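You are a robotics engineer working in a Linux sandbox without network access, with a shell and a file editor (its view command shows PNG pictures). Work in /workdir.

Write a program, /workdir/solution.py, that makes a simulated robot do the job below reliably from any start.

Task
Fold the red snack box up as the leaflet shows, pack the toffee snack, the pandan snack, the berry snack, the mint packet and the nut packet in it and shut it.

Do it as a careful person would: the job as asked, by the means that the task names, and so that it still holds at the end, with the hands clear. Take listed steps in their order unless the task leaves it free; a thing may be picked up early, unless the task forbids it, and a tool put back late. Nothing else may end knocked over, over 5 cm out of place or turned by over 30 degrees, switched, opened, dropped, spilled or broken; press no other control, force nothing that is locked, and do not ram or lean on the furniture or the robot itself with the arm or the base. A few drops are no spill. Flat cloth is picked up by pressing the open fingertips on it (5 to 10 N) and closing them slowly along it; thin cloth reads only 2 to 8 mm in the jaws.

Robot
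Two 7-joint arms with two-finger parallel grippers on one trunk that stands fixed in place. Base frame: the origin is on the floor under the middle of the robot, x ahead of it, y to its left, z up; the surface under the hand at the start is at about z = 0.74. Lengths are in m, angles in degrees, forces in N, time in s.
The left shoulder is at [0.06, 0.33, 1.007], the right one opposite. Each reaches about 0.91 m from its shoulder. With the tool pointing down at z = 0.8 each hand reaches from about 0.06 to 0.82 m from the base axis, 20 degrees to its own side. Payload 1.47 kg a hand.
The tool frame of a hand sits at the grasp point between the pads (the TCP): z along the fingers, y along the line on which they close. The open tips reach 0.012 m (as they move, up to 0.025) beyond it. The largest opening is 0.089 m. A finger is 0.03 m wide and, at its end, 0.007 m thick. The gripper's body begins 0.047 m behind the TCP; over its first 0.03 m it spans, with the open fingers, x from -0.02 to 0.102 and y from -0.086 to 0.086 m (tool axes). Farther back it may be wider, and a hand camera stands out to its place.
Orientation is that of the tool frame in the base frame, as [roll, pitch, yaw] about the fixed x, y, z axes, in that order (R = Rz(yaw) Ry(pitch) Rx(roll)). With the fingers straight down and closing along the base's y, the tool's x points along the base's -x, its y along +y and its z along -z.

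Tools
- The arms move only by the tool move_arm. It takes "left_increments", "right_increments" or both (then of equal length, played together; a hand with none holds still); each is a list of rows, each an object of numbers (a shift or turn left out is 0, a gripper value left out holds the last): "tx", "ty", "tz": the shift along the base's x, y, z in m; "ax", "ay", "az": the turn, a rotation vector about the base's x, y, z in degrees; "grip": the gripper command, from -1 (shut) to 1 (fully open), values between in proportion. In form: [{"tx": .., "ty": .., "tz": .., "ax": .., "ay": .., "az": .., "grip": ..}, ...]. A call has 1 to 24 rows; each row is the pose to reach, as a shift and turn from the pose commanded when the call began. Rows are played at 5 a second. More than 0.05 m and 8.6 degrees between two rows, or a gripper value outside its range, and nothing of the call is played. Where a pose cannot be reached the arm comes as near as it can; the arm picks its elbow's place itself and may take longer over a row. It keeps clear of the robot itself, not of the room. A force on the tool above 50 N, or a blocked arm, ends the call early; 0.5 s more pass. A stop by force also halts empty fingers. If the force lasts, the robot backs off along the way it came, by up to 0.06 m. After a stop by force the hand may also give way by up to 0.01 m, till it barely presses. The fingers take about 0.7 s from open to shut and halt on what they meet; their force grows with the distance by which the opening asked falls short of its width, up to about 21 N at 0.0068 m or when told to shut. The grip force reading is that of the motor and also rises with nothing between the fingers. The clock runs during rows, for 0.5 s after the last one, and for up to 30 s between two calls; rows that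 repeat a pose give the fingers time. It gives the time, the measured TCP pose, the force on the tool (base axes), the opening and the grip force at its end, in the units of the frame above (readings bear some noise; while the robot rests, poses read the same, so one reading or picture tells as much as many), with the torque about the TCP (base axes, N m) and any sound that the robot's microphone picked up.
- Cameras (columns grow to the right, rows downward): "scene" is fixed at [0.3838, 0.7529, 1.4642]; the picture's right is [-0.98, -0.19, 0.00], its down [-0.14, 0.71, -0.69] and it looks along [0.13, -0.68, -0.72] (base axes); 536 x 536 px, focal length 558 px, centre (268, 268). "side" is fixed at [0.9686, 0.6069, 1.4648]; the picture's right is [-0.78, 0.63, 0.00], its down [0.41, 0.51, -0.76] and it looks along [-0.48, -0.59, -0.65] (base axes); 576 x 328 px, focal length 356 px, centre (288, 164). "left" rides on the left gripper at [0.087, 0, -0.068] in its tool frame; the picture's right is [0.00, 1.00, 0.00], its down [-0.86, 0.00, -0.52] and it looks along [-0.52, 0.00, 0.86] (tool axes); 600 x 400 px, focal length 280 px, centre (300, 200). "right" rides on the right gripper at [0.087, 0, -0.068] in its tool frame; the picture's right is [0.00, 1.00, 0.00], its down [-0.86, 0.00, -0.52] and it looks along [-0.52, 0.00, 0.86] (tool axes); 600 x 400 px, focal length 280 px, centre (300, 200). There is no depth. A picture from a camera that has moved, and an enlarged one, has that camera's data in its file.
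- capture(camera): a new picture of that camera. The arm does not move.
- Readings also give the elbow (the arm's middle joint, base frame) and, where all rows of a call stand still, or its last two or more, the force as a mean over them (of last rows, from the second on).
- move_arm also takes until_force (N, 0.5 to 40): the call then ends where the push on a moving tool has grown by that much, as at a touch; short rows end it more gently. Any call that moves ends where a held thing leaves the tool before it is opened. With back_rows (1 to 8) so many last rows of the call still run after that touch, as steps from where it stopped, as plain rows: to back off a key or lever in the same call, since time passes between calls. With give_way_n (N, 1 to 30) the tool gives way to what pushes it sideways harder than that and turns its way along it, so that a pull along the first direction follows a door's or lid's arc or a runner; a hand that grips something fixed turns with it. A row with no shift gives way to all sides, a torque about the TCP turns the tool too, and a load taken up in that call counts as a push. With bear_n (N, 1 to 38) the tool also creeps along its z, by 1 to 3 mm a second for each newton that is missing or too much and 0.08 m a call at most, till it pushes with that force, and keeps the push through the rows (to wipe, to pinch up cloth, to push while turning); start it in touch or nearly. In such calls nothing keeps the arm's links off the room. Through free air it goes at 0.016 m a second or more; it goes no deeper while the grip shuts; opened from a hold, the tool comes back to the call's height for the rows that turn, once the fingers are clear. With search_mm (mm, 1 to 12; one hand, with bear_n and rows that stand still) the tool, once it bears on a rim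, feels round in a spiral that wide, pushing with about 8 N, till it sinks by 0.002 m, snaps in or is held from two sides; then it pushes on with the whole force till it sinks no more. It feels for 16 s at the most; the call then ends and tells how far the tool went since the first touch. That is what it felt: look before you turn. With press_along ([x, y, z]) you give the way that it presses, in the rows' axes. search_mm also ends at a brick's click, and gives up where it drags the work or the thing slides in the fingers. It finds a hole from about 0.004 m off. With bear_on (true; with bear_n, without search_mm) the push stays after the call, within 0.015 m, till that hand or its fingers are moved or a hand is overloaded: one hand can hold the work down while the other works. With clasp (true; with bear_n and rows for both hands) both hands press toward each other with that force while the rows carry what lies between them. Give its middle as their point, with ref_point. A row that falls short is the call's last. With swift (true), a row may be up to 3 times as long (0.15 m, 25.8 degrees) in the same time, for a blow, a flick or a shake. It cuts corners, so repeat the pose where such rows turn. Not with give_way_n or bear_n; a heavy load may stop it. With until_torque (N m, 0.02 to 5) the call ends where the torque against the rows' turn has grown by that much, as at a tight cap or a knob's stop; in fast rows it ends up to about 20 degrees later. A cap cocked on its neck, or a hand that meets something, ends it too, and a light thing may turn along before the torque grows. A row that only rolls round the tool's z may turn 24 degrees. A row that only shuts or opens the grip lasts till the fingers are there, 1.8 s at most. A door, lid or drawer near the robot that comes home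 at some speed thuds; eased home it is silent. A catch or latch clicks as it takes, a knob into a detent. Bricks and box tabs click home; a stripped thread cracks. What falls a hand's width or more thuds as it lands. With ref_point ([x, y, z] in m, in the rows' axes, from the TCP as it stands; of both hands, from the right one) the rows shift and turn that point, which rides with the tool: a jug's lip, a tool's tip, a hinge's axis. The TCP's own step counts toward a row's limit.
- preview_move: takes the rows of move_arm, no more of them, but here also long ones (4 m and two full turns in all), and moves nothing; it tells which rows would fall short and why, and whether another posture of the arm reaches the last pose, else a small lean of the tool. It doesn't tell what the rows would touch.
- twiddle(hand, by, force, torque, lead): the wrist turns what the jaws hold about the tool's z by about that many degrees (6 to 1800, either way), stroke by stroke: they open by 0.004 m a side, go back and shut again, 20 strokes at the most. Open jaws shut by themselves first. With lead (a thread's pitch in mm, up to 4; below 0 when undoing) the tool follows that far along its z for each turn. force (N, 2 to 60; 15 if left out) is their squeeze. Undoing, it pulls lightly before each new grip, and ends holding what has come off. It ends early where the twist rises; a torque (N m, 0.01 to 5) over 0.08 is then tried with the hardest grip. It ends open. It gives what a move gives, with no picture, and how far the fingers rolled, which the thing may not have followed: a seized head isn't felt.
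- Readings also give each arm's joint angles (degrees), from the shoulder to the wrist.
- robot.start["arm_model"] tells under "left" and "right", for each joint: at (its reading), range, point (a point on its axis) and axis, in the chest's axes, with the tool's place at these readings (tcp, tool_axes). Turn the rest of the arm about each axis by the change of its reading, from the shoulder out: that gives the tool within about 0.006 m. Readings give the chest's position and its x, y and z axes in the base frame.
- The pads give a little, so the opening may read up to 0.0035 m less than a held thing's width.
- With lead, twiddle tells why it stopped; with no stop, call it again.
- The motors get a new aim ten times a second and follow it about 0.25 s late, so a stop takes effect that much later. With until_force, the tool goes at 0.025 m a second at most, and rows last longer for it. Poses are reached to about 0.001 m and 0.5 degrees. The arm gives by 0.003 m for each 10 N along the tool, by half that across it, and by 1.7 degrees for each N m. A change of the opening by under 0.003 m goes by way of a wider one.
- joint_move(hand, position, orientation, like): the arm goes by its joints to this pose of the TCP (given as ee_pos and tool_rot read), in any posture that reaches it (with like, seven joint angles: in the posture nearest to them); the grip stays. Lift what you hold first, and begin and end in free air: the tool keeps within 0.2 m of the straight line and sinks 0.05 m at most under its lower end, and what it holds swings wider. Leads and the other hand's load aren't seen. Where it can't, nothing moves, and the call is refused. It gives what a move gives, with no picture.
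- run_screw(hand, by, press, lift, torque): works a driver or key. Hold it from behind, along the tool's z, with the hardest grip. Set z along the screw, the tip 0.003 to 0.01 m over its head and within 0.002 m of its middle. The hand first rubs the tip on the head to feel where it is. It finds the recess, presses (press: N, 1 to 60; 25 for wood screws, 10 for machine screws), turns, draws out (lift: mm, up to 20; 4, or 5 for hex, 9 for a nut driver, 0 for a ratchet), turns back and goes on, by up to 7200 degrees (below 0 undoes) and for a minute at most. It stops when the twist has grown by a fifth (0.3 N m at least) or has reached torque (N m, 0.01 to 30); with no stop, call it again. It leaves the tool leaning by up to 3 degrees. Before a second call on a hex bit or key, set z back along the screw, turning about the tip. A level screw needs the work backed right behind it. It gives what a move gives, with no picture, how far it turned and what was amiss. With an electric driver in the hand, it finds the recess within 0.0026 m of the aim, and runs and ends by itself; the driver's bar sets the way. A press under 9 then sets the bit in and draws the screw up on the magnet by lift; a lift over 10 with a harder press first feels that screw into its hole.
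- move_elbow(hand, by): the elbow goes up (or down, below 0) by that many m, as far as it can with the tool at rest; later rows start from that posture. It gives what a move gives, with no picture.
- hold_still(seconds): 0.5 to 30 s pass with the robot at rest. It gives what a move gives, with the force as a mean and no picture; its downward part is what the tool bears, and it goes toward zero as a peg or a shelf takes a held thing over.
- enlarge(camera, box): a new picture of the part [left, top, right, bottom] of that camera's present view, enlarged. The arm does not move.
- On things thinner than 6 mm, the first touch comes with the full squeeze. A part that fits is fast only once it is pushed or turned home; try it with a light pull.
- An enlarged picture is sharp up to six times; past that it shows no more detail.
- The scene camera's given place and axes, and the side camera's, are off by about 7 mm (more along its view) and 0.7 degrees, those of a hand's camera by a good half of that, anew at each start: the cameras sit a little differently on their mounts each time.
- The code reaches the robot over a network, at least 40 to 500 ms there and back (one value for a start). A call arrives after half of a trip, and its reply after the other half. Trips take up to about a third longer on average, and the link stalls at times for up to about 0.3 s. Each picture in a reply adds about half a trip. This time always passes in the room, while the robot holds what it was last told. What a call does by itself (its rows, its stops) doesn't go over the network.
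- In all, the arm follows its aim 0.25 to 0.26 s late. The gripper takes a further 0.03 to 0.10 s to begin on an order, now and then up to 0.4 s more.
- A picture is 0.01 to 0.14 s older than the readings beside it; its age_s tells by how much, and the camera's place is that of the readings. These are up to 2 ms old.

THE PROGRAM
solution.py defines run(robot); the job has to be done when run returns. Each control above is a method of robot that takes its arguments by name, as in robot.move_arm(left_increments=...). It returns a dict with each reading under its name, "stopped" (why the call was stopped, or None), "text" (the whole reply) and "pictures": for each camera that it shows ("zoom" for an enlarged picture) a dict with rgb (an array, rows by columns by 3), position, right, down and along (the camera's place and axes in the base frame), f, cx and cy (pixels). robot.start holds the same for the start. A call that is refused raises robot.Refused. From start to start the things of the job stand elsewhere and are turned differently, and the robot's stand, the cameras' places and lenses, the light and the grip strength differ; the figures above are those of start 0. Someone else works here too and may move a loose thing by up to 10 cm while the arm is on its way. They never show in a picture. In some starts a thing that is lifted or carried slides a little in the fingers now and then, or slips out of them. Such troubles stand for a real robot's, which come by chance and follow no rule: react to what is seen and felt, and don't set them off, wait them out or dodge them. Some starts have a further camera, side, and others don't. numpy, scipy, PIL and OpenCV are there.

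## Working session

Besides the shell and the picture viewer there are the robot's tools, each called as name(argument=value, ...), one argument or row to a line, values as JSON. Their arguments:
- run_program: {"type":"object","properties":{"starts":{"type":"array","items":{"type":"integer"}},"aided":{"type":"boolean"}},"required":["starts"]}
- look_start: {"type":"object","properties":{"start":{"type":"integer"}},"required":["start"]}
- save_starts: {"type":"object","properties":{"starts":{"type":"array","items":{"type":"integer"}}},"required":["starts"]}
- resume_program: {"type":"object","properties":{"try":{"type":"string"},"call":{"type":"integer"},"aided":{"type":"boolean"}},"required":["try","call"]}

Start 0 reads:
t: 0.0
left_ee_pos: [0.4308, 0.1689, 1.0215]
left_tool_rot: [-180.0, 0.0, 180.0]
left_wrist_force: [-0.1, 0.0, 0.2]
left_moment: [-0.01, -0.01, -0.03]
left_grip_width: 0.0889
left_grasp_force: 0.0
left_joint angles: [39.3, -14.7, -14.2, 122.7, -3.8, 71.5, -153.2]
left_elbow: [0.0497, 0.3533, 1.3024]
right_ee_pos: [0.4792, -0.2018, 0.9845]
right_tool_rot: [-180.0, 0.0, -180.0]
right_wrist_force: [-0.2, -0.5, -0.3]
right_moment: [-0.04, 0.01, 0.02]
right_grip_width: 0.0888
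right_grasp_force: 0.0
right_joint angles: [75.5, -11.8, -54.8, 121.1, -10.5, 66.2, -154.5]
right_elbow: [0.0934, -0.3719, 1.2982]
chest position: [0.0001, 0.0002, 1.0069]
chest axes: [[1.0, 0.0004, 0.0], [-0.0004, 1.0, 0.0], [0.0, 0.0, 1.0]]
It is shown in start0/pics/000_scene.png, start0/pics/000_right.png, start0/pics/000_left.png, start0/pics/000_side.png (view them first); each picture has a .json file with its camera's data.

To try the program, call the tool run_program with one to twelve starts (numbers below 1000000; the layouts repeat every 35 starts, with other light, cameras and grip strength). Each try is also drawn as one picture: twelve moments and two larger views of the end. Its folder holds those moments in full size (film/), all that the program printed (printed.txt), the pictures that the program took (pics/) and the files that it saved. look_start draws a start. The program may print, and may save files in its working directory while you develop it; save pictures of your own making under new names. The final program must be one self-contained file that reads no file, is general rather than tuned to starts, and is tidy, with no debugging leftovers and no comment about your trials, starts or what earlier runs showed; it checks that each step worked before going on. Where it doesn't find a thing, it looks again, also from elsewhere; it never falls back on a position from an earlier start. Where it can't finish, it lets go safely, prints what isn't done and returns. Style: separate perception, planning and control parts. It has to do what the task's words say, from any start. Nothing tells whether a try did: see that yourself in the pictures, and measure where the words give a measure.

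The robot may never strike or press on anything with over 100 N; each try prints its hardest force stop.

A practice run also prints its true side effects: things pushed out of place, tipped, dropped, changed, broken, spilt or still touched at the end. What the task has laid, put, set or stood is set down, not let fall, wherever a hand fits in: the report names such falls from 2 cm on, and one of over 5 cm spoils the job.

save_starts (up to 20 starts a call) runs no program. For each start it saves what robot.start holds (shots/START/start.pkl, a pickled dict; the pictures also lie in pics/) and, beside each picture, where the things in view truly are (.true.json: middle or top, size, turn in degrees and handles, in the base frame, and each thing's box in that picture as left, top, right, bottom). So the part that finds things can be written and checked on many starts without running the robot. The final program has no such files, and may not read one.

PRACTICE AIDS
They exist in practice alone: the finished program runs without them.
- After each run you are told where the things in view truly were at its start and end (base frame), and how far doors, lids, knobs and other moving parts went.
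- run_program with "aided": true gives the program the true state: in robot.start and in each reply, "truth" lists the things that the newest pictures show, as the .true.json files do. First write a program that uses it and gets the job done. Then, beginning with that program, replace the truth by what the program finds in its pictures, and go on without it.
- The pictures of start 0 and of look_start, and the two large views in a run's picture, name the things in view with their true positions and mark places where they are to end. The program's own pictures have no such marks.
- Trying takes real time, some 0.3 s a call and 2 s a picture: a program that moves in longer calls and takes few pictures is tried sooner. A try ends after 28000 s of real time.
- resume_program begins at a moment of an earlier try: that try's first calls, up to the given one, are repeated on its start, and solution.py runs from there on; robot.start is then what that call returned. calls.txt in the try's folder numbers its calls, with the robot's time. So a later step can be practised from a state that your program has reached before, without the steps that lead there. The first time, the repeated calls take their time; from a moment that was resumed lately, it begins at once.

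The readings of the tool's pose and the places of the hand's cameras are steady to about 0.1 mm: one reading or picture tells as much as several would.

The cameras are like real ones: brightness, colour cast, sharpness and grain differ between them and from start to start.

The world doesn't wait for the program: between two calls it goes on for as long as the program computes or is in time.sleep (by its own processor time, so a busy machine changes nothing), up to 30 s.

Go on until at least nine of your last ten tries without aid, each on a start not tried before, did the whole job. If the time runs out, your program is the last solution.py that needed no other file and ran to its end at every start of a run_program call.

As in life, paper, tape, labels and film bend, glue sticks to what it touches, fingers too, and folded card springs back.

```bash
cd /workdir; ls -laR . | head -50; cat start0/pics/*.json; nproc; free -g; python3 -V
```

```text
.:
total 16
drwxr-xr-x  4 agent agent 4096 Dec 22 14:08 .
drwxr-xr-x 22 root  root  4096 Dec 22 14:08 ..
drwxr-xr-x  2 agent agent 4096 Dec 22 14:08 pics
drwxr-xr-x  3 agent agent 4096 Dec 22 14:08 start0

./pics:
total 8
drwxr-xr-x 2 agent agent 4096 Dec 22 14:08 .
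drwxr-xr-x 4 agent agent 4096 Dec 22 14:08 ..

./start0:
total 12
drwxr-xr-x 3 agent agent 4096 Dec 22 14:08 .
drwxr-xr-x 4 agent agent 4096 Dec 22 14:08 ..
drwxr-xr-x 2 agent agent 4096 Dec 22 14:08 pics

./start0/pics:
total 1296
drwxr-xr-x 2 agent agent   4096 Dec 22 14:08 .
drwxr-xr-x 3 agent agent   4096 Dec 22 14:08 ..
-rw-r--r-- 1 agent agent    196 Jan  1  1970 000_left.json
-rw-r--r-- 1 agent agent 298683 Jan  1  1970 000_left.png
-rw-r--r-- 1 agent agent    194 Jan  1  1970 000_right.json
-rw-r--r-- 1 agent agent 289936 Jan  1  1970 000_right.png
-rw-r--r-- 1 agent agent    199 Jan  1  1970 000_scene.json
-rw-r--r-- 1 agent agent 383647 Jan  1  1970 000_scene.png
-rw-r--r-- 1 agent agent    197 Jan  1  1970 000_side.json
-rw-r--r-- 1 agent agent 326705 Jan  1  1970 000_side.png
{"position": [0.3448, 0.1696, 1.0888], "right": [0.0004, 1.0, -0.0012], "down": [0.8566, 0.0003, 0.5159], "along": [0.5159, -0.0013, -0.8566], "f": 279.9, "cx": 300.0, "cy": 200.0, "age_s": 0.034}{"position": [0.393, -0.2011, 1.0527], "right": [0.0005, 1.0, -0.0012], "down": [0.8566, 0.0002, 0.516], "along": [0.516, -0.0013, -0.8566], "f": 279.9, "cx": 300.0, "cy": 200.0, "age_s": 0.031}{"position": [0.3838, 0.7529, 1.4642], "right": [-0.9823, -0.1874, 0.0], "down": [-0.1354, 0.7096, -0.6915], "along": [0.1296, -0.6793, -0.7223], "f": 558.0, "cx": 268.0, "cy": 268.0, "age_s": 0.029}{"position": [0.9686, 0.6069, 1.4648], "right": [-0.7762, 0.6305, 0.0], "down": [0.4109, 0.506, -0.7584], "along": [-0.4781, -0.5887, -0.6518], "f": 356.1, "cx": 288.0, "cy": 164.0, "age_s": 0.044}2
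               total        used        free      shared  buff/cache   available
Mem:               3           0           3           0           0           3
Swap:              0           0           0
Python 3.13.15
```

View /workdir/start0/pics/000_scene.png

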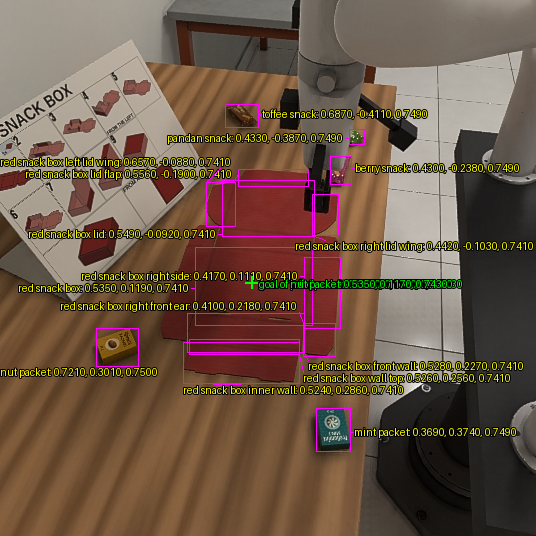

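View /workdir/start0/pics/000_right.png

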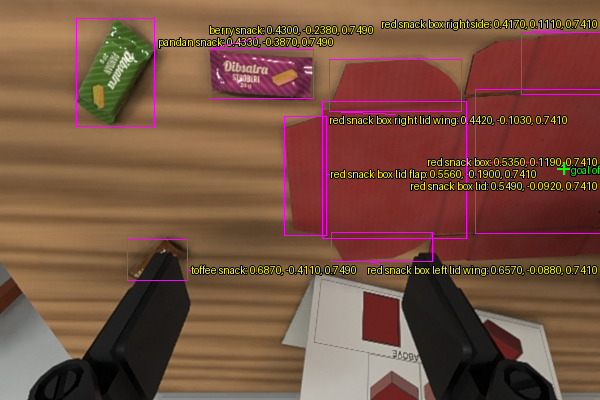

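View /workdir/start0/pics/000_left.png

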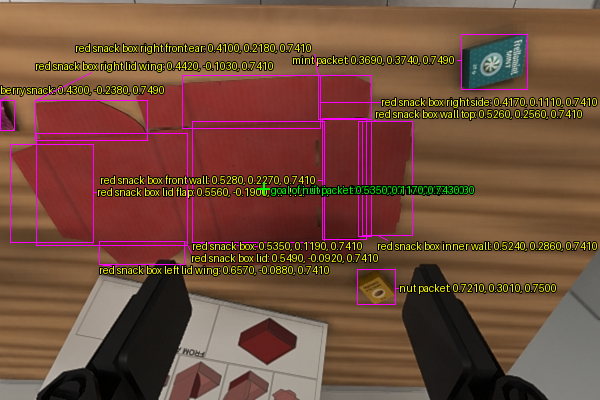

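View /workdir/start0/pics/000_side.png

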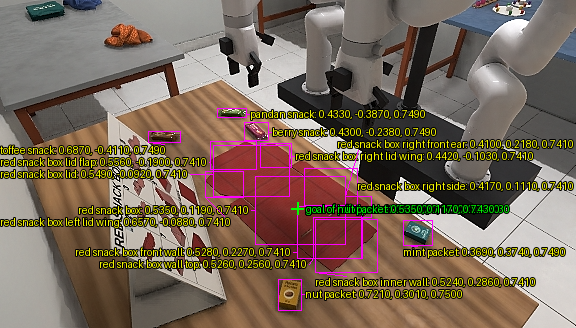

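save_starts(
  starts=[0,1,2,3,4,5,6,7,8,9,10,11,12,13,14,15,16,17,18,19],
)

```text
shots/0: start.pkl, pics/000_scene.true.json, pics/000_right.true.json, pics/000_left.true.json, pics/000_side.true.json
shots/1: start.pkl, pics/000_scene.true.json, pics/000_right.true.json, pics/000_left.true.json, pics/000_side.true.json
shots/2: start.pkl, pics/000_scene.true.json, pics/000_right.true.json, pics/000_left.true.json, pics/000_side.true.json
shots/3: start.pkl, pics/000_scene.true.json, pics/000_right.true.json, pics/000_left.true.json, pics/000_side.true.json
shots/4: start.pkl, pics/000_scene.true.json, pics/000_right.true.json, pics/000_left.true.json, pics/000_side.true.json
shots/5: start.pkl, pics/000_scene.true.json, pics/000_right.true.json, pics/000_left.true.json, pics/000_side.true.json
shots/6: start.pkl, pics/000_scene.true.json, pics/000_right.true.json, pics/000_left.true.json, pics/000_side.true.json
shots/7: start.pkl, pics/000_scene.true.json, pics/000_right.true.json, pics/000_left.true.json, pics/000_side.true.json
shots/8: start.pkl, pics/000_scene.true.json, pics/000_right.true.json, pics/000_left.true.json, pics/000_side.true.json
shots/9: start.pkl, pics/000_scene.true.json, pics/000_right.true.json, pics/000_left.true.json, pics/000_side.true.json
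shots/10: start.pkl, pics/000_scene.true.json, pics/000_right.true.json, pics/000_left.true.json, pics/000_side.true.json
shots/11: start.pkl, pics/000_scene.true.json, pics/000_right.true.json, pics/000_left.true.json, pics/000_side.true.json
shots/12: start.pkl, pics/000_scene.true.json, pics/000_right.true.json, pics/000_left.true.json, pics/000_side.true.json
shots/13: start.pkl, pics/000_scene.true.json, pics/000_right.true.json, pics/000_left.true.json, pics/000_side.true.json
shots/14: start.pkl, pics/000_scene.true.json, pics/000_right.true.json, pics/000_left.true.json, pics/000_side.true.json
shots/15: start.pkl, pics/000_scene.true.json, pics/000_right.true.json, pics/000_left.true.json, pics/000_side.true.json
shots/16: start.pkl, pics/000_scene.true.json, pics/000_right.true.json, pics/000_left.true.json, pics/000_side.true.json
shots/17: start.pkl, pics/000_scene.true.json, pics/000_right.true.json, pics/000_left.true.json, pics/000_side.true.json
shots/18: start.pkl, pics/000_scene.true.json, pics/000_right.true.json, pics/000_left.true.json, pics/000_side.true.json
shots/19: start.pkl, pics/000_scene.true.json, pics/000_right.true.json, pics/000_left.true.json, pics/000_side.true.json
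```

save_starts(
  starts=[20,21,22,23,24,25,26,27,28,29,30,31,32,33,34],
)

```text
shots/20: start.pkl, pics/000_scene.true.json, pics/000_right.true.json, pics/000_left.true.json, pics/000_side.true.json
shots/21: start.pkl, pics/000_scene.true.json, pics/000_right.true.json, pics/000_left.true.json, pics/000_side.true.json
shots/22: start.pkl, pics/000_scene.true.json, pics/000_right.true.json, pics/000_left.true.json, pics/000_side.true.json
shots/23: start.pkl, pics/000_scene.true.json, pics/000_right.true.json, pics/000_left.true.json, pics/000_side.true.json
shots/24: start.pkl, pics/000_scene.true.json, pics/000_right.true.json, pics/000_left.true.json, pics/000_side.true.json
shots/25: start.pkl, pics/000_scene.true.json, pics/000_right.true.json, pics/000_left.true.json, pics/000_side.true.json
shots/26: start.pkl, pics/000_scene.true.json, pics/000_right.true.json, pics/000_left.true.json, pics/000_side.true.json
shots/27: start.pkl, pics/000_scene.true.json, pics/000_right.true.json, pics/000_left.true.json, pics/000_side.true.json
shots/28: start.pkl, pics/000_scene.true.json, pics/000_right.true.json, pics/000_left.true.json, pics/000_side.true.json
shots/29: start.pkl, pics/000_scene.true.json, pics/000_right.true.json, pics/000_left.true.json, pics/000_side.true.json
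shots/30: start.pkl, pics/000_scene.true.json, pics/000_right.true.json, pics/000_left.true.json, pics/000_side.true.json
shots/31: start.pkl, pics/000_scene.true.json, pics/000_right.true.json, pics/000_left.true.json, pics/000_side.true.json
shots/32: start.pkl, pics/000_scene.true.json, pics/000_right.true.json, pics/000_left.true.json, pics/000_side.true.json
shots/33: start.pkl, pics/000_scene.true.json, pics/000_right.true.json, pics/000_left.true.json, pics/000_side.true.json
shots/34: start.pkl, pics/000_scene.true.json, pics/000_right.true.json, pics/000_left.true.json, pics/000_side.true.json
```

```bash
cd /workdir; ls shots/0 shots/0/pics; for c in scene right left side; do echo $c; python3 -c "
import json
d=json.load(open('shots/0/pics/000_$c.true.json'))
for t in (d if isinstance(d,list) else [d]): print(t)
"; done; python3 -c "
import pickle
d=pickle.load(open('shots/0/start.pkl','rb'))
for k,v in d.items():
    if k!='pictures': print(k,v)
print({k:{a:(b.shape if a=='rgb' else b) for a,b in v.items()} for k,v in d['pictures'].items()})
"; pip list 2>/dev/null
```

```text
shots/0:
pics
start.pkl

shots/0/pics:
000_left.json
000_left.png
000_left.true.json
000_right.json
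000_right.png
000_right.true.json
000_scene.json
000_scene.png
000_scene.true.json
000_side.json
000_side.png
000_side.true.json
scene
{'time_s': 0.0, 'things': [{'name': 'red snack box', 'centre': [0.535, 0.119, 0.741], 'size': [0.183, 0.163, 0.003], 'yaw': -176.0, 'tilt': 0, 'foot_top_z': [0.74, 0.743], 'box': [195, 247, 312, 325]}, {'name': 'toffee snack', 'centre': [0.687, -0.411, 0.749], 'size': [0.1, 0.038, 0.018], 'yaw': 133.0, 'tilt': 0, 'foot_top_z': [0.74, 0.758], 'box': [225, 104, 258, 127]}, {'name': 'red snack box inside', 'top': [0.535, 0.117, 0.743], 'size': [0.156, 0.126], 'yaw': -176.0}, {'name': 'pandan snack', 'centre': [0.433, -0.387, 0.749], 'size': [0.1, 0.038, 0.018], 'yaw': -42.0, 'tilt': 0, 'foot_top_z': [0.74, 0.758], 'box': [349, 129, 364, 144]}, {'name': 'berry snack', 'centre': [0.43, -0.238, 0.749], 'size': [0.1, 0.038, 0.018], 'yaw': 86.0, 'tilt': 0, 'foot_top_z': [0.74, 0.758], 'box': [330, 156, 351, 184]}, {'name': 'mint packet', 'centre': [0.369, 0.374, 0.749], 'size': [0.04, 0.055, 0.018], 'yaw': 16.0, 'tilt': 0, 'foot_top_z': [0.74, 0.758], 'box': [316, 408, 350, 451]}, {'name': 'nut packet', 'centre': [0.721, 0.301, 0.75], 'size': [0.04, 0.055, 0.02], 'yaw': 128.0, 'tilt': 0, 'foot_top_z': [0.74, 0.76], 'box': [96, 328, 138, 366]}, {'name': 'red snack box lid flap', 'centre': [0.556, -0.19, 0.741], 'handles': [[0.557, -0.205, 0.741]], 'moves': 'turns', 'axis': [-1.0, -0.07, 0.0], 'pivot': [0.554, -0.168, 0.741], 'now': 0.0, 'shut_open': [90.0, 0.0], 'box': [238, 169, 308, 186]}, {'name': 'red snack box right lid wing', 'centre': [0.442, -0.103, 0.741], 'handles': [[0.426, -0.116, 0.741]], 'moves': 'turns', 'axis': [-0.07, 1.0, 0.0], 'pivot': [0.462, -0.098, 0.741], 'now': 0.0, 'shut_open': [90.0, 0.0], 'box': [312, 194, 338, 235]}, {'name':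 'red snack box lid', 'centre': [0.549, -0.092, 0.741], 'moves': 'turns', 'axis': [-1.0, -0.07, 0.0], 'pivot': [0.544, -0.016, 0.741], 'now': 0.0, 'shut_open': [90.0, 0.0], 'box': [222, 180, 314, 236]}, {'name': 'red snack box right front ear', 'centre': [0.41, 0.218, 0.741], 'handles': [[0.413, 0.241, 0.741]], 'moves': 'turns', 'axis': [1.0, 0.07, 0.0], 'pivot': [0.411, 0.189, 0.741], 'now': -0.0, 'shut_open': [90.0, 0.0], 'box': [303, 323, 335, 356]}, {'name': 'red snack box right side', 'centre': [0.417, 0.111, 0.741], 'moves': 'turns', 'axis': [-0.07, 1.0, 0.0], 'pivot': [0.444, 0.113, 0.741], 'now': 0.0, 'shut_open': [90.0, 0.0], 'box': [304, 257, 340, 328]}, {'name': 'red snack box front wall', 'centre': [0.528, 0.227, 0.741], 'moves': 'turns', 'axis': [1.0, 0.07, 0.0], 'pivot': [0.53, 0.2, 0.741], 'now': -0.0, 'shut_open': [90.0, 0.0], 'box': [187, 313, 304, 352]}, {'name': 'red snack box wall top', 'centre': [0.526, 0.256, 0.741], 'moves': 'turns', 'axis': [1.0, 0.07, 0.0], 'pivot': [0.526, 0.253, 0.741], 'now': -0.0, 'shut_open': [90.0, 0.0], 'box': [189, 339, 299, 354]}, {'name': 'red snack box inner wall', 'centre': [0.524, 0.286, 0.741], 'handles': [[0.523, 0.304, 0.741]], 'moves': 'turns', 'axis': [1.0, 0.07, 0.0], 'pivot': [0.526, 0.26, 0.741], 'now': -0.0, 'shut_open': [90.0, 0.0], 'box': [183, 342, 299, 383]}, {'name': 'red snack box left lid wing', 'centre': [0.657, -0.088, 0.741], 'handles': [[0.674, -0.1, 0.741]], 'moves': 'turns', 'axis': [0.07, -1.0, 0.0], 'pivot': [0.636, -0.086, 0.741], 'now': 0.0, 'shut_open': [90.0, 0.0], 'box': [206, 182, 235, 226]}]}
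right
{'time_s': 0.0, 'things': [{'name': 'red snack box', 'centre': [0.535, 0.119, 0.741], 'size': [0.183, 0.163, 0.003], 'yaw': -176.0, 'tilt': 0, 'foot_top_z': [0.74, 0.743], 'box': [475, 89, 600, 233]}, {'name': 'toffee snack', 'centre': [0.687, -0.411, 0.749], 'size': [0.1, 0.038, 0.018], 'yaw': 133.0, 'tilt': 0, 'foot_top_z': [0.74, 0.758], 'box': [127, 239, 187, 280]}, {'name': 'red snack box inside', 'top': [0.535, 0.117, 0.743], 'size': [0.156, 0.126], 'yaw': -176.0}, {'name': 'pandan snack', 'centre': [0.433, -0.387, 0.749], 'size': [0.1, 0.038, 0.018], 'yaw': -42.0, 'tilt': 0, 'foot_top_z': [0.74, 0.758], 'box': [76, 18, 154, 126]}, {'name': 'berry snack', 'centre': [0.43, -0.238, 0.749], 'size': [0.1, 0.038, 0.018], 'yaw': 86.0, 'tilt': 0, 'foot_top_z': [0.74, 0.758], 'box': [209, 49, 313, 98]}, {'name': 'mint packet', 'centre': [0.369, 0.374, 0.749], 'size': [0.04, 0.055, 0.018], 'yaw': 16.0, 'tilt': 0, 'foot_top_z': [0.74, 0.758]}, {'name': 'nut packet', 'centre': [0.721, 0.301, 0.75], 'size': [0.04, 0.055, 0.02], 'yaw': 128.0, 'tilt': 0, 'foot_top_z': [0.74, 0.76]}, {'name': 'red snack box lid flap', 'centre': [0.556, -0.19, 0.741], 'handles': [[0.557, -0.205, 0.741]], 'moves': 'turns', 'axis': [-1.0, -0.07, 0.0], 'pivot': [0.554, -0.168, 0.741], 'now': 0.0, 'shut_open': [90.0, 0.0], 'box': [284, 116, 326, 235]}, {'name': 'red snack box right lid wing', 'centre': [0.442, -0.103, 0.741], 'handles': [[0.426, -0.116, 0.741]], 'moves': 'turns', 'axis': [-0.07, 1.0, 0.0], 'pivot': [0.462, -0.098, 0.741], 'now': 0.0, 'shut_open': [90.0, 0.0], 'box': [329, 59, 461, 111]}, {'name': 'red snack box lid', 'centre': [0.549, -0.092, 0.741], 'moves': 'turns', 'axis': [-1.0, -0.07, 0.0], 'pivot': [0.544, -0.016, 0.741], 'now': 0.0, 'shut_open': [90.0, 0.0], 'box': [322,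 101, 466, 238]}, {'name': 'red snack box right front ear', 'centre': [0.41, 0.218, 0.741], 'handles': [[0.413, 0.241, 0.741]], 'moves': 'turns', 'axis': [1.0, 0.07, 0.0], 'pivot': [0.411, 0.189, 0.741], 'now': -0.0, 'shut_open': [90.0, 0.0]}, {'name': 'red snack box right side', 'centre': [0.417, 0.111, 0.741], 'moves': 'turns', 'axis': [-0.07, 1.0, 0.0], 'pivot': [0.444, 0.113, 0.741], 'now': 0.0, 'shut_open': [90.0, 0.0], 'box': [521, 32, 600, 94]}, {'name': 'red snack box front wall', 'centre': [0.528, 0.227, 0.741], 'moves': 'turns', 'axis': [1.0, 0.07, 0.0], 'pivot': [0.53, 0.2, 0.741], 'now': -0.0, 'shut_open': [90.0, 0.0]}, {'name': 'red snack box wall top', 'centre': [0.526, 0.256, 0.741], 'moves': 'turns', 'axis': [1.0, 0.07, 0.0], 'pivot': [0.526, 0.253, 0.741], 'now': -0.0, 'shut_open': [90.0, 0.0]}, {'name': 'red snack box inner wall', 'centre': [0.524, 0.286, 0.741], 'handles': [[0.523, 0.304, 0.741]], 'moves': 'turns', 'axis': [1.0, 0.07, 0.0], 'pivot': [0.526, 0.26, 0.741], 'now': -0.0, 'shut_open': [90.0, 0.0]}, {'name': 'red snack box left lid wing', 'centre': [0.657, -0.088, 0.741], 'handles': [[0.674, -0.1, 0.741]], 'moves': 'turns', 'axis': [0.07, -1.0, 0.0], 'pivot': [0.636, -0.086, 0.741], 'now': 0.0, 'shut_open': [90.0, 0.0], 'box': [331, 232, 432, 261]}]}
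left
{'time_s': 0.0, 'things': [{'name': 'red snack box', 'centre': [0.535, 0.119, 0.741], 'size': [0.183, 0.163, 0.003], 'yaw': -176.0, 'tilt': 0, 'foot_top_z': [0.74, 0.743], 'box': [192, 121, 324, 242]}, {'name': 'toffee snack', 'centre': [0.687, -0.411, 0.749], 'size': [0.1, 0.038, 0.018], 'yaw': 133.0, 'tilt': 0, 'foot_top_z': [0.74, 0.758]}, {'name': 'red snack box inside', 'top': [0.535, 0.117, 0.743], 'size': [0.156, 0.126], 'yaw': -176.0}, {'name': 'pandan snack', 'centre': [0.433, -0.387, 0.749], 'size': [0.1, 0.038, 0.018], 'yaw': -42.0, 'tilt': 0, 'foot_top_z': [0.74, 0.758]}, {'name': 'berry snack', 'centre': [0.43, -0.238, 0.749], 'size': [0.1, 0.038, 0.018], 'yaw': 86.0, 'tilt': 0, 'foot_top_z': [0.74, 0.758], 'box': [0, 100, 14, 130]}, {'name': 'mint packet', 'centre': [0.369, 0.374, 0.749], 'size': [0.04, 0.055, 0.018], 'yaw': 16.0, 'tilt': 0, 'foot_top_z': [0.74, 0.758], 'box': [461, 34, 527, 89]}, {'name': 'nut packet', 'centre': [0.721, 0.301, 0.75], 'size': [0.04, 0.055, 0.02], 'yaw': 128.0, 'tilt': 0, 'foot_top_z': [0.74, 0.76], 'box': [357, 269, 395, 304]}, {'name': 'red snack box lid flap', 'centre': [0.556, -0.19, 0.741], 'handles': [[0.557, -0.205, 0.741]], 'moves': 'turns', 'axis': [-1.0, -0.07, 0.0], 'pivot': [0.554, -0.168, 0.741], 'now': 0.0, 'shut_open': [90.0, 0.0], 'box': [10, 144, 93, 242]}, {'name': 'red snack box right lid wing', 'centre': [0.442, -0.103, 0.741], 'handles': [[0.426, -0.116, 0.741]], 'moves': 'turns', 'axis': [-0.07, 1.0, 0.0], 'pivot': [0.462, -0.098, 0.741], 'now': 0.0, 'shut_open': [90.0, 0.0], 'box': [35, 100, 147, 140]}, {'name': 'red snack box lid', 'centre': [0.549, -0.092, 0.741], 'moves': 'turns', 'axis': [-1.0, -0.07, 0.0], 'pivot': [0.544, -0.016, 0.741], 'now': 0.0, 'shut_open': [90.0, 0.0], 'box': [36, 133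, 187, 245]}, {'name': 'red snack box right front ear', 'centre': [0.41, 0.218, 0.741], 'handles': [[0.413, 0.241, 0.741]], 'moves': 'turns', 'axis': [1.0, 0.07, 0.0], 'pivot': [0.411, 0.189, 0.741], 'now': -0.0, 'shut_open': [90.0, 0.0], 'box': [318, 75, 371, 119]}, {'name': 'red snack box right side', 'centre': [0.417, 0.111, 0.741], 'moves': 'turns', 'axis': [-0.07, 1.0, 0.0], 'pivot': [0.444, 0.113, 0.741], 'now': 0.0, 'shut_open': [90.0, 0.0], 'box': [182, 75, 320, 128]}, {'name': 'red snack box front wall', 'centre': [0.528, 0.227, 0.741], 'moves': 'turns', 'axis': [1.0, 0.07, 0.0], 'pivot': [0.53, 0.2, 0.741], 'now': -0.0, 'shut_open': [90.0, 0.0], 'box': [322, 118, 366, 239]}, {'name': 'red snack box wall top', 'centre': [0.526, 0.256, 0.741], 'moves': 'turns', 'axis': [1.0, 0.07, 0.0], 'pivot': [0.526, 0.253, 0.741], 'now': -0.0, 'shut_open': [90.0, 0.0], 'box': [358, 121, 371, 236]}, {'name': 'red snack box inner wall', 'centre': [0.524, 0.286, 0.741], 'handles': [[0.523, 0.304, 0.741]], 'moves': 'turns', 'axis': [1.0, 0.07, 0.0], 'pivot': [0.526, 0.26, 0.741], 'now': -0.0, 'shut_open': [90.0, 0.0], 'box': [362, 121, 412, 235]}, {'name': 'red snack box left lid wing', 'centre': [0.657, -0.088, 0.741], 'handles': [[0.674, -0.1, 0.741]], 'moves': 'turns', 'axis': [0.07, -1.0, 0.0], 'pivot': [0.636, -0.086, 0.741], 'now': 0.0, 'shut_open': [90.0, 0.0], 'box': [99, 241, 184, 264]}]}
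side
{'time_s': 0.0, 'things': [{'name': 'red snack box', 'centre': [0.535, 0.119, 0.741], 'size': [0.183, 0.163, 0.003], 'yaw': -176.0, 'tilt': 0, 'foot_top_z': [0.74, 0.743], 'box': [255, 176, 345, 244]}, {'name': 'toffee snack', 'centre': [0.687, -0.411, 0.749], 'size': [0.1, 0.038, 0.018], 'yaw': 133.0, 'tilt': 0, 'foot_top_z': [0.74, 0.758], 'box': [148, 131, 180, 142]}, {'name': 'red snack box inside', 'top': [0.535, 0.117, 0.743], 'size': [0.156, 0.126], 'yaw': -176.0}, {'name': 'pandan snack', 'centre': [0.433, -0.387, 0.749], 'size': [0.1, 0.038, 0.018], 'yaw': -42.0, 'tilt': 0, 'foot_top_z': [0.74, 0.758], 'box': [217, 108, 246, 117]}, {'name': 'berry snack', 'centre': [0.43, -0.238, 0.749], 'size': [0.1, 0.038, 0.018], 'yaw': 86.0, 'tilt': 0, 'foot_top_z': [0.74, 0.758], 'box': [244, 122, 268, 140]}, {'name': 'mint packet', 'centre': [0.369, 0.374, 0.749], 'size': [0.04, 0.055, 0.018], 'yaw': 16.0, 'tilt': 0, 'foot_top_z': [0.74, 0.758], 'box': [403, 220, 432, 245]}, {'name': 'nut packet', 'centre': [0.721, 0.301, 0.75], 'size': [0.04, 0.055, 0.02], 'yaw': 128.0, 'tilt': 0, 'foot_top_z': [0.74, 0.76], 'box': [278, 279, 301, 310]}, {'name': 'red snack box lid flap', 'centre': [0.556, -0.19, 0.741], 'handles': [[0.557, -0.205, 0.741]], 'moves': 'turns', 'axis': [-1.0, -0.07, 0.0], 'pivot': [0.554, -0.168, 0.741], 'now': 0.0, 'shut_open': [90.0, 0.0], 'box': [210, 141, 256, 169]}, {'name': 'red snack box right lid wing', 'centre': [0.442, -0.103, 0.741], 'handles': [[0.426, -0.116, 0.741]], 'moves': 'turns', 'axis': [-0.07, 1.0, 0.0], 'pivot': [0.462, -0.098, 0.741], 'now': 0.0, 'shut_open': [90.0, 0.0], 'box': [260, 143, 291, 167]}, {'name': 'red snack box lid', 'centre': [0.549, -0.092, 0.741], 'moves': 'turns', 'axis': [-1.0, -0.07, 0.0], 'pivot': [0.544, -0.016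, 0.741], 'now': 0.0, 'shut_open': [90.0, 0.0], 'box': [213, 145, 289, 196]}, {'name': 'red snack box right front ear', 'centre': [0.41, 0.218, 0.741], 'handles': [[0.413, 0.241, 0.741]], 'moves': 'turns', 'axis': [1.0, 0.07, 0.0], 'pivot': [0.411, 0.189, 0.741], 'now': -0.0, 'shut_open': [90.0, 0.0], 'box': [345, 196, 371, 217]}, {'name': 'red snack box right side', 'centre': [0.417, 0.111, 0.741], 'moves': 'turns', 'axis': [-0.07, 1.0, 0.0], 'pivot': [0.444, 0.113, 0.741], 'now': 0.0, 'shut_open': [90.0, 0.0], 'box': [304, 168, 357, 205]}, {'name': 'red snack box front wall', 'centre': [0.528, 0.227, 0.741], 'moves': 'turns', 'axis': [1.0, 0.07, 0.0], 'pivot': [0.53, 0.2, 0.741], 'now': -0.0, 'shut_open': [90.0, 0.0], 'box': [297, 206, 361, 258]}, {'name': 'red snack box wall top', 'centre': [0.526, 0.256, 0.741], 'moves': 'turns', 'axis': [1.0, 0.07, 0.0], 'pivot': [0.526, 0.253, 0.741], 'now': -0.0, 'shut_open': [90.0, 0.0], 'box': [313, 217, 362, 258]}, {'name': 'red snack box inner wall', 'centre': [0.524, 0.286, 0.741], 'handles': [[0.523, 0.304, 0.741]], 'moves': 'turns', 'axis': [1.0, 0.07, 0.0], 'pivot': [0.526, 0.26, 0.741], 'now': -0.0, 'shut_open': [90.0, 0.0], 'box': [315, 219, 377, 272]}, {'name': 'red snack box left lid wing', 'centre': [0.657, -0.088, 0.741], 'handles': [[0.674, -0.1, 0.741]], 'moves': 'turns', 'axis': [0.07, -1.0, 0.0], 'pivot': [0.636, -0.086, 0.741], 'now': 0.0, 'shut_open': [90.0, 0.0], 'box': [205, 171, 243, 197]}]}
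stopped None
text t: 0.0
left_ee_pos: [0.4308, 0.1689, 1.0215]
left_tool_rot: [-180.0, 0.0, 180.0]
left_wrist_force: [-0.1, 0.0, 0.2]
left_moment: [-0.01, -0.01, -0.03]
left_grip_width: 0.0889
left_grasp_force: 0.0
left_joint angles: [39.3, -14.7, -14.2, 122.7, -3.8, 71.5, -153.2]
left_elbow: [0.0497, 0.3533, 1.3024]
right_ee_pos: [0.4792, -0.2018, 0.9845]
right_tool_rot: [-180.0, 0.0, -180.0]
right_wrist_force: [-0.2, -0.5, -0.3]
right_moment: [-0.04, 0.01, 0.02]
right_grip_width: 0.0888
right_grasp_force: 0.0
right_joint angles: [75.5, -11.8, -54.8, 121.1, -10.5, 66.2, -154.5]
right_elbow: [0.0934, -0.3719, 1.2982]
chest position: [0.0001, 0.0002, 1.0069]
chest axes: [[1.0, 0.0004, 0.0], [-0.0004, 1.0, 0.0], [0.0, 0.0, 1.0]]
t 0.0
left_ee_pos [0.4308, 0.1689, 1.0215]
left_tool_rot [-180.0, 0.0, 180.0]
left_wrist_force [-0.1, 0.0, 0.2]
left_moment [-0.01, -0.01, -0.03]
left_grip_width 0.0889
left_grasp_force 0.0
left_joint angles [39.3, -14.7, -14.2, 122.7, -3.8, 71.5, -153.2]
left_elbow [0.0497, 0.3533, 1.3024]
right_ee_pos [0.4792, -0.2018, 0.9845]
right_tool_rot [-180.0, 0.0, -180.0]
right_wrist_force [-0.2, -0.5, -0.3]
right_moment [-0.04, 0.01, 0.02]
right_grip_width 0.0888
right_grasp_force 0.0
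right_joint angles [75.5, -11.8, -54.8, 121.1, -10.5, 66.2, -154.5]
right_elbow [0.0934, -0.3719, 1.2982]
chest position [0.0001, 0.0002, 1.0069]
chest axes [[1.0, 0.0004, 0.0], [-0.0004, 1.0, 0.0], [0.0, 0.0, 1.0]]
arm_model {'left': {'at': [39.34, -14.66, -14.2, 122.72, -3.76, 71.55, -153.21], 'range': [[-175.0, 175.0], [-116.0, 118.0], [-175.0, 175.0], [-3.0, 181.0], [-175.0, 175.0], [-95.0, 178.0], [-175.0, 175.0]], 'point': [[0.06, 0.33, 0.0], [0.06, 0.33, 0.0], [0.0026, 0.377, 0.2835], [0.0489, 0.3558, 0.2963], [0.3631, 0.203, 0.2613], [0.3631, 0.203, 0.2613], [0.4309, 0.1687, 0.1643]], 'axis': [[0.0, 0.0, -1.0], [0.6339, 0.7734, 0.0], [0.1958, -0.1605, -0.9674], [0.4309, 0.9003, -0.0621], [-0.8469, 0.4272, 0.3165], [0.4504, 0.8928, 0.0], [0.0, 0.0, 1.0]], 'slides': [False, False, False, False, False, False, False], 'tcp': [0.431, 0.1687, 0.0145], 'tool_axes': [[-1.0, -0.0004, 0.0], [-0.0004, 1.0, 0.0], [0.0, 0.0, -1.0]]}, 'right': {'at': [75.48, -11.8, -54.82, 121.06, -10.52, 66.16, -154.49], 'range': [[-175.0, 175.0], [-116.0, 118.0], [-175.0, 175.0], [-3.0, 181.0], [-175.0, 175.0], [-95.0, 178.0], [-175.0, 175.0]], 'point': [[0.06, -0.33, 0.0], [0.06, -0.33, 0.0], [0.045, -0.388, 0.2868], [0.0939, -0.3701, 0.293], [0.4105, -0.2345, 0.2243], [0.4105, -0.2345, 0.2243], [0.4791, -0.2018, 0.1273]], 'axis': [[0.0, 0.0, 1.0], [-0.9681, 0.2506, 0.0], [-0.0512, -0.1979, 0.9789], [-0.3572, 0.919, 0.1671], [0.8253, 0.3943, -0.4041], [-0.431, 0.9023, 0.0001], [-0.0001, 0.0001, -1.0]], 'slides': [False, False, False, False, False, False, False], 'tcp': [0.4791, -0.2017, -0.0225], 'tool_axes': [[-1.0, -0.0003, 0.0001], [-0.0003, 1.0, 0.0001], [-0.0001, 0.0001, -1.0]]}}
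{'scene': {'position': array([0.3838, 0.7529, 1.4642]), 'right': array([-0.9823, -0.1874,  0.    ]), 'down': array([-0.1354,  0.7096, -0.6915]), 'along': array([ 0.1296, -0.6793, -0.7223]), 'f': 558.0, 'cx': 268.0, 'cy': 268.0, 'age_s': 0.029, 'rgb': (536, 536, 3)}, 'right': {'position': array([ 0.393 , -0.2011,  1.0527]), 'right': array([ 5.0e-04,  1.0e+00, -1.2e-03]), 'down': array([8.566e-01, 2.000e-04, 5.160e-01]), 'along': array([ 0.516 , -0.0013, -0.8566]), 'f': 279.9, 'cx': 300.0, 'cy': 200.0, 'age_s': 0.031, 'rgb': (400, 600, 3)}, 'left': {'position': array([0.3448, 0.1696, 1.0888]), 'right': array([ 4.0e-04,  1.0e+00, -1.2e-03]), 'down': array([8.566e-01, 3.000e-04, 5.159e-01]), 'along': array([ 0.5159, -0.0013, -0.8566]), 'f': 279.9, 'cx': 300.0, 'cy': 200.0, 'age_s': 0.034, 'rgb': (400, 600, 3)}, 'side': {'position': array([0.9686, 0.6069, 1.4648]), 'right': array([-0.7762,  0.6305,  0.    ]), 'down': array([ 0.4109,  0.506 , -0.7584]), 'along': array([-0.4781, -0.5887, -0.6518]), 'f': 356.1, 'cx': 288.0, 'cy': 164.0, 'age_s': 0.044, 'rgb': (328, 576, 3)}}
```

```bash
cd /workdir; cat > lay.py <<'E'
import json,glob,pickle,numpy as np
from PIL import Image,ImageDraw
for s in range(35):
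    th={}
    for f in glob.glob(f'shots/{s}/pics/*.true.json'):
        for t in json.load(open(f))['things']: th[t['name']]=t
    d=pickle.load(open(f'shots/{s}/start.pkl','rb'))
    b=th['red snack box']
    print(s,'box',b['centre'],b['size'],b['yaw'],'|',' '.join(f"{n[:3]}({th[n]['centre'][0]:.2f},{th[n]['centre'][1]:.2f},{th[n]['yaw']:.0f})" for n in ['toffee snack','pandan snack','berry snack','mint packet','nut packet'] if n in th), 'side' in d['pictures'], d['chest position'], [n for n in th if 'box' not in n and 'snack' not in n and 'packet' not in n])
for k in range(3):
    im=Image.new('RGB',(4*450,3*450))
    for i in range(12):
        s=k*12+i
        if s>=35: break
        d=pickle.load(open(f'shots/{s}/start.pkl','rb'))
        a=Image.fromarray(d['pictures']['scene']['rgb']).resize((450,450)); ImageDraw.Draw(a).text((5,5),str(s),fill='yellow')
        im.paste(a,((i%4)*450,(i//4)*450))
    im.save(f'pics/sheet{k}.jpg',quality=90)
E
python3 lay.py
```

```text
0 box [0.535, 0.119, 0.741] [0.183, 0.163, 0.003] -176.0 | tof(0.69,-0.41,133) pan(0.43,-0.39,-42) ber(0.43,-0.24,86) min(0.37,0.37,16) nut(0.72,0.30,128) True [0.0001, 0.0002, 1.0069] []
1 box [0.465, 0.045, 0.741] [0.183, 0.163, 0.003] -4.0 | tof(0.53,-0.34,90) pan(0.41,-0.32,142) ber(0.64,-0.25,-45) min(0.37,0.38,-159) nut(0.49,0.54,-150) True [-0.0001, -0.0, 1.007] []
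2 box [0.625, 0.04, 0.741] [0.183, 0.163, 0.003] 9.0 | tof(0.51,-0.27,-83) pan(0.57,-0.26,-90) ber(0.66,-0.22,22) min(0.55,0.50,-172) nut(0.76,0.51,53) True [0.0, -0.0, 1.0069] []
3 box [0.57, -0.011, 0.741] [0.183, 0.163, 0.003] 8.0 | tof(0.43,-0.21,-6) pan(0.51,-0.36,-91) ber(0.67,-0.26,157) min(0.50,0.47,154) nut(0.58,0.44,95) True [0.0, 0.0001, 1.007] []
4 box [0.649, -0.008, 0.741] [0.183, 0.163, 0.003] -5.0 | tof(0.54,-0.32,126) pan(0.69,-0.30,-89) ber(0.77,-0.23,-100) min(0.78,0.43,10) nut(0.64,0.42,114) True [0.0, -0.0, 1.0069] []
5 box [0.452, 0.141, 0.741] [0.183, 0.163, 0.003] 16.0 | tof(0.38,-0.19,60) pan(0.59,-0.30,88) ber(0.54,-0.10,85) min(0.60,0.42,-1) nut(0.47,0.64,142) True [0.0001, -0.0, 1.007] []
6 box [0.475, -0.057, 0.741] [0.183, 0.163, 0.003] 14.0 | tof(0.46,-0.34,-69) pan(0.63,-0.32,-80) ber(0.49,-0.47,82) min(0.57,0.31,96) nut(0.38,0.32,110) True [0.0002, 0.0, 1.0069] []
7 box [0.616, -0.033, 0.741] [0.183, 0.163, 0.003] 22.0 | tof(0.46,-0.27,-96) pan(0.54,-0.33,-85) ber(0.68,-0.29,-8) min(0.55,0.41,-161) nut(0.71,0.35,-79) True [-0.0002, 0.0, 1.0069] []
8 box [0.608, -0.101, 0.741] [0.183, 0.163, 0.003] 5.0 | tof(0.52,-0.31,103) pan(0.77,-0.36,-98) ber(0.64,-0.39,149) min(0.75,0.43,-143) nut(0.71,0.27,-153) True [-0.0001, -0.0001, 1.007] []
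9 box [0.527, -0.016, 0.741] [0.183, 0.163, 0.003] 12.0 | tof(0.43,-0.29,105) pan(0.52,-0.30,99) ber(0.64,-0.28,7) min(0.51,0.45,-160) nut(0.67,0.32,68) True [0.0, 0.0001, 1.0071] []
10 box [0.556, 0.188, 0.741] [0.183, 0.163, 0.003] 176.0 | tof(0.66,-0.40,-41) pan(0.77,-0.23,-178) ber(0.56,-0.25,-145) min(0.58,0.45,30) nut(0.49,0.46,53) True [-0.0001, 0.0, 1.0071] []
11 box [0.6, -0.017, 0.741] [0.183, 0.163, 0.003] 0.0 | tof(0.80,-0.22,-97) pan(0.58,-0.40,79) ber(0.72,-0.39,123) min(0.75,0.50,-25) nut(0.70,0.35,-66) True [0.0001, 0.0002, 1.0072] []
12 box [0.658, -0.124, 0.741] [0.183, 0.163, 0.003] 8.0 | tof(0.69,-0.42,-176) pan(0.87,-0.28,142) ber(0.58,-0.40,60) min(0.57,0.36,13) nut(0.68,0.35,-14) True [0.0, -0.0001, 1.0071] []
13 box [0.636, 0.115, 0.741] [0.183, 0.163, 0.003] -26.0 | tof(0.51,-0.18,92) pan(0.69,-0.31,5) ber(0.73,-0.16,3) min(0.65,0.55,-35) nut(0.48,0.48,-103) True [0.0002, -0.0, 1.007] []
14 box [0.503, -0.019, 0.741] [0.183, 0.163, 0.003] 22.0 | tof(0.39,-0.29,81) pan(0.53,-0.32,-46) ber(0.66,-0.22,-158) min(0.53,0.39,-10) nut(0.64,0.39,87) True [-0.0001, -0.0001, 1.0069] []
15 box [0.624, 0.059, 0.741] [0.183, 0.163, 0.003] 4.0 | tof(0.56,-0.23,-136) pan(0.53,-0.36,-149) ber(0.77,-0.29,-48) min(0.47,0.38,-80) nut(0.79,0.47,-11) True [0.0002, -0.0002, 1.0069] []
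16 box [0.639, -0.01, 0.741] [0.183, 0.163, 0.003] 166.0 | tof(0.64,-0.39,180) pan(0.54,-0.45,-78) ber(0.81,-0.44,146) min(0.60,0.33,134) nut(0.74,0.26,-67) True [-0.0001, 0.0, 1.007] []
17 box [0.518, -0.028, 0.741] [0.183, 0.163, 0.003] 22.0 | tof(0.41,-0.39,89) pan(0.54,-0.30,-23) ber(0.68,-0.33,-176) min(0.46,0.41,-105) nut(0.62,0.25,-58) True [0.0, -0.0001, 1.007] []
18 box [0.543, 0.016, 0.741] [0.183, 0.163, 0.003] 34.0 | tof(0.42,-0.40,-115) pan(0.54,-0.36,70) ber(0.67,-0.28,-126) min(0.52,0.40,89) nut(0.63,0.34,-59) True [-0.0, 0.0001, 1.0073] []
19 box [0.603, -0.002, 0.741] [0.183, 0.163, 0.003] 11.0 | tof(0.51,-0.21,-94) pan(0.67,-0.27,-86) ber(0.80,-0.25,1) min(0.53,0.40,-75) nut(0.62,0.44,-38) True [-0.0, 0.0, 1.0071] []
20 box [0.564, 0.114, 0.741] [0.183, 0.163, 0.003] 37.0 | tof(0.48,-0.22,-60) pan(0.68,-0.24,-68) ber(0.71,-0.11,71) min(0.63,0.46,-165) nut(0.74,0.53,-124) True [-0.0001, 0.0, 1.0068] []
21 box [0.509, -0.02, 0.741] [0.183, 0.163, 0.003] -170.0 | tof(0.48,-0.52,-2) pan(0.40,-0.38,-72) ber(0.67,-0.42,89) min(0.39,0.30,-107) nut(0.52,0.33,52) True [0.0, 0.0, 1.007] []
22 box [0.58, -0.018, 0.741] [0.183, 0.163, 0.003] 30.0 | tof(0.57,-0.30,110) pan(0.54,-0.46,-47) ber(0.78,-0.31,-54) min(0.47,0.43,-170) nut(0.69,0.25,-87) True [0.0, -0.0, 1.007] []
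23 box [0.618, 0.033, 0.741] [0.183, 0.163, 0.003] -24.0 | tof(0.64,-0.41,62) pan(0.54,-0.24,-13) ber(0.74,-0.26,-95) min(0.71,0.53,-68) nut(0.62,0.46,-64) True [-0.0, 0.0001, 1.007] []
24 box [0.566, -0.125, 0.741] [0.183, 0.163, 0.003] 5.0 | tof(0.74,-0.33,-175) pan(0.58,-0.40,-171) ber(0.57,-0.51,-113) min(0.53,0.38,59) nut(0.62,0.34,-140) True [0.0, -0.0, 1.0071] []
25 box [0.491, -0.093, 0.741] [0.183, 0.163, 0.003] -15.0 | tof(0.39,-0.38,116) pan(0.50,-0.42,-111) ber(0.61,-0.46,87) min(0.66,0.33,98) nut(0.39,0.28,176) True [0.0001, 0.0, 1.0069] []
26 box [0.597, 0.016, 0.741] [0.183, 0.163, 0.003] -12.0 | tof(0.56,-0.23,2) pan(0.65,-0.37,167) ber(0.76,-0.21,-176) min(0.46,0.30,50) nut(0.60,0.54,-44) True [-0.0002, -0.0001, 1.007] []
27 box [0.593, -0.135, 0.741] [0.183, 0.163, 0.003] 12.0 | tof(0.76,-0.39,-62) pan(0.57,-0.55,3) ber(0.65,-0.41,116) min(0.49,0.26,-53) nut(0.70,0.26,-116) True [-0.0001, -0.0001, 1.0071] []
28 box [0.479, 0.086, 0.741] [0.183, 0.163, 0.003] 31.0 | tof(0.38,-0.26,-76) pan(0.53,-0.29,-80) ber(0.62,-0.26,40) min(0.46,0.49,-148) nut(0.64,0.41,-8) True [-0.0001, 0.0001, 1.007] []
29 box [0.545, 0.028, 0.741] [0.183, 0.163, 0.003] -10.0 | tof(0.49,-0.27,53) pan(0.68,-0.36,-68) ber(0.68,-0.21,-113) min(0.69,0.41,-86) nut(0.77,0.48,-85) True [-0.0, 0.0, 1.007] []
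30 box [0.513, 0.028, 0.741] [0.183, 0.163, 0.003] 33.0 | tof(0.48,-0.39,-172) pan(0.42,-0.26,93) ber(0.62,-0.26,-128) min(0.57,0.36,-155) nut(0.63,0.44,-81) True [-0.0, -0.0001, 1.0068] []
31 box [0.534, -0.062, 0.741] [0.183, 0.163, 0.003] -4.0 | tof(0.50,-0.44,-60) pan(0.81,-0.37,-138) ber(0.62,-0.38,91) min(0.55,0.34,47) nut(0.60,0.49,-25) True [0.0001, -0.0001, 1.0069] []
32 box [0.657, -0.036, 0.741] [0.183, 0.163, 0.003] -7.0 | tof(0.49,-0.31,78) pan(0.50,-0.54,-56) ber(0.64,-0.40,69) min(0.49,0.36,34) nut(0.42,0.03,102) True [-0.0002, -0.0001, 1.007] []
33 box [0.58, -0.169, 0.741] [0.183, 0.163, 0.003] -13.0 | tof(0.67,-0.51,-101) pan(0.48,-0.46,90) ber(0.80,-0.37,-14) min(0.51,0.35,66) nut(0.53,0.44,85) True [-0.0001, 0.0001, 1.0069] []
34 box [0.526, 0.035, 0.741] [0.183, 0.163, 0.003] 14.0 | tof(0.43,-0.24,-57) pan(0.62,-0.36,-91) ber(0.72,-0.28,113) min(0.46,0.46,78) nut(0.65,0.45,-36) True [0.0, 0.0, 1.0069] []
```

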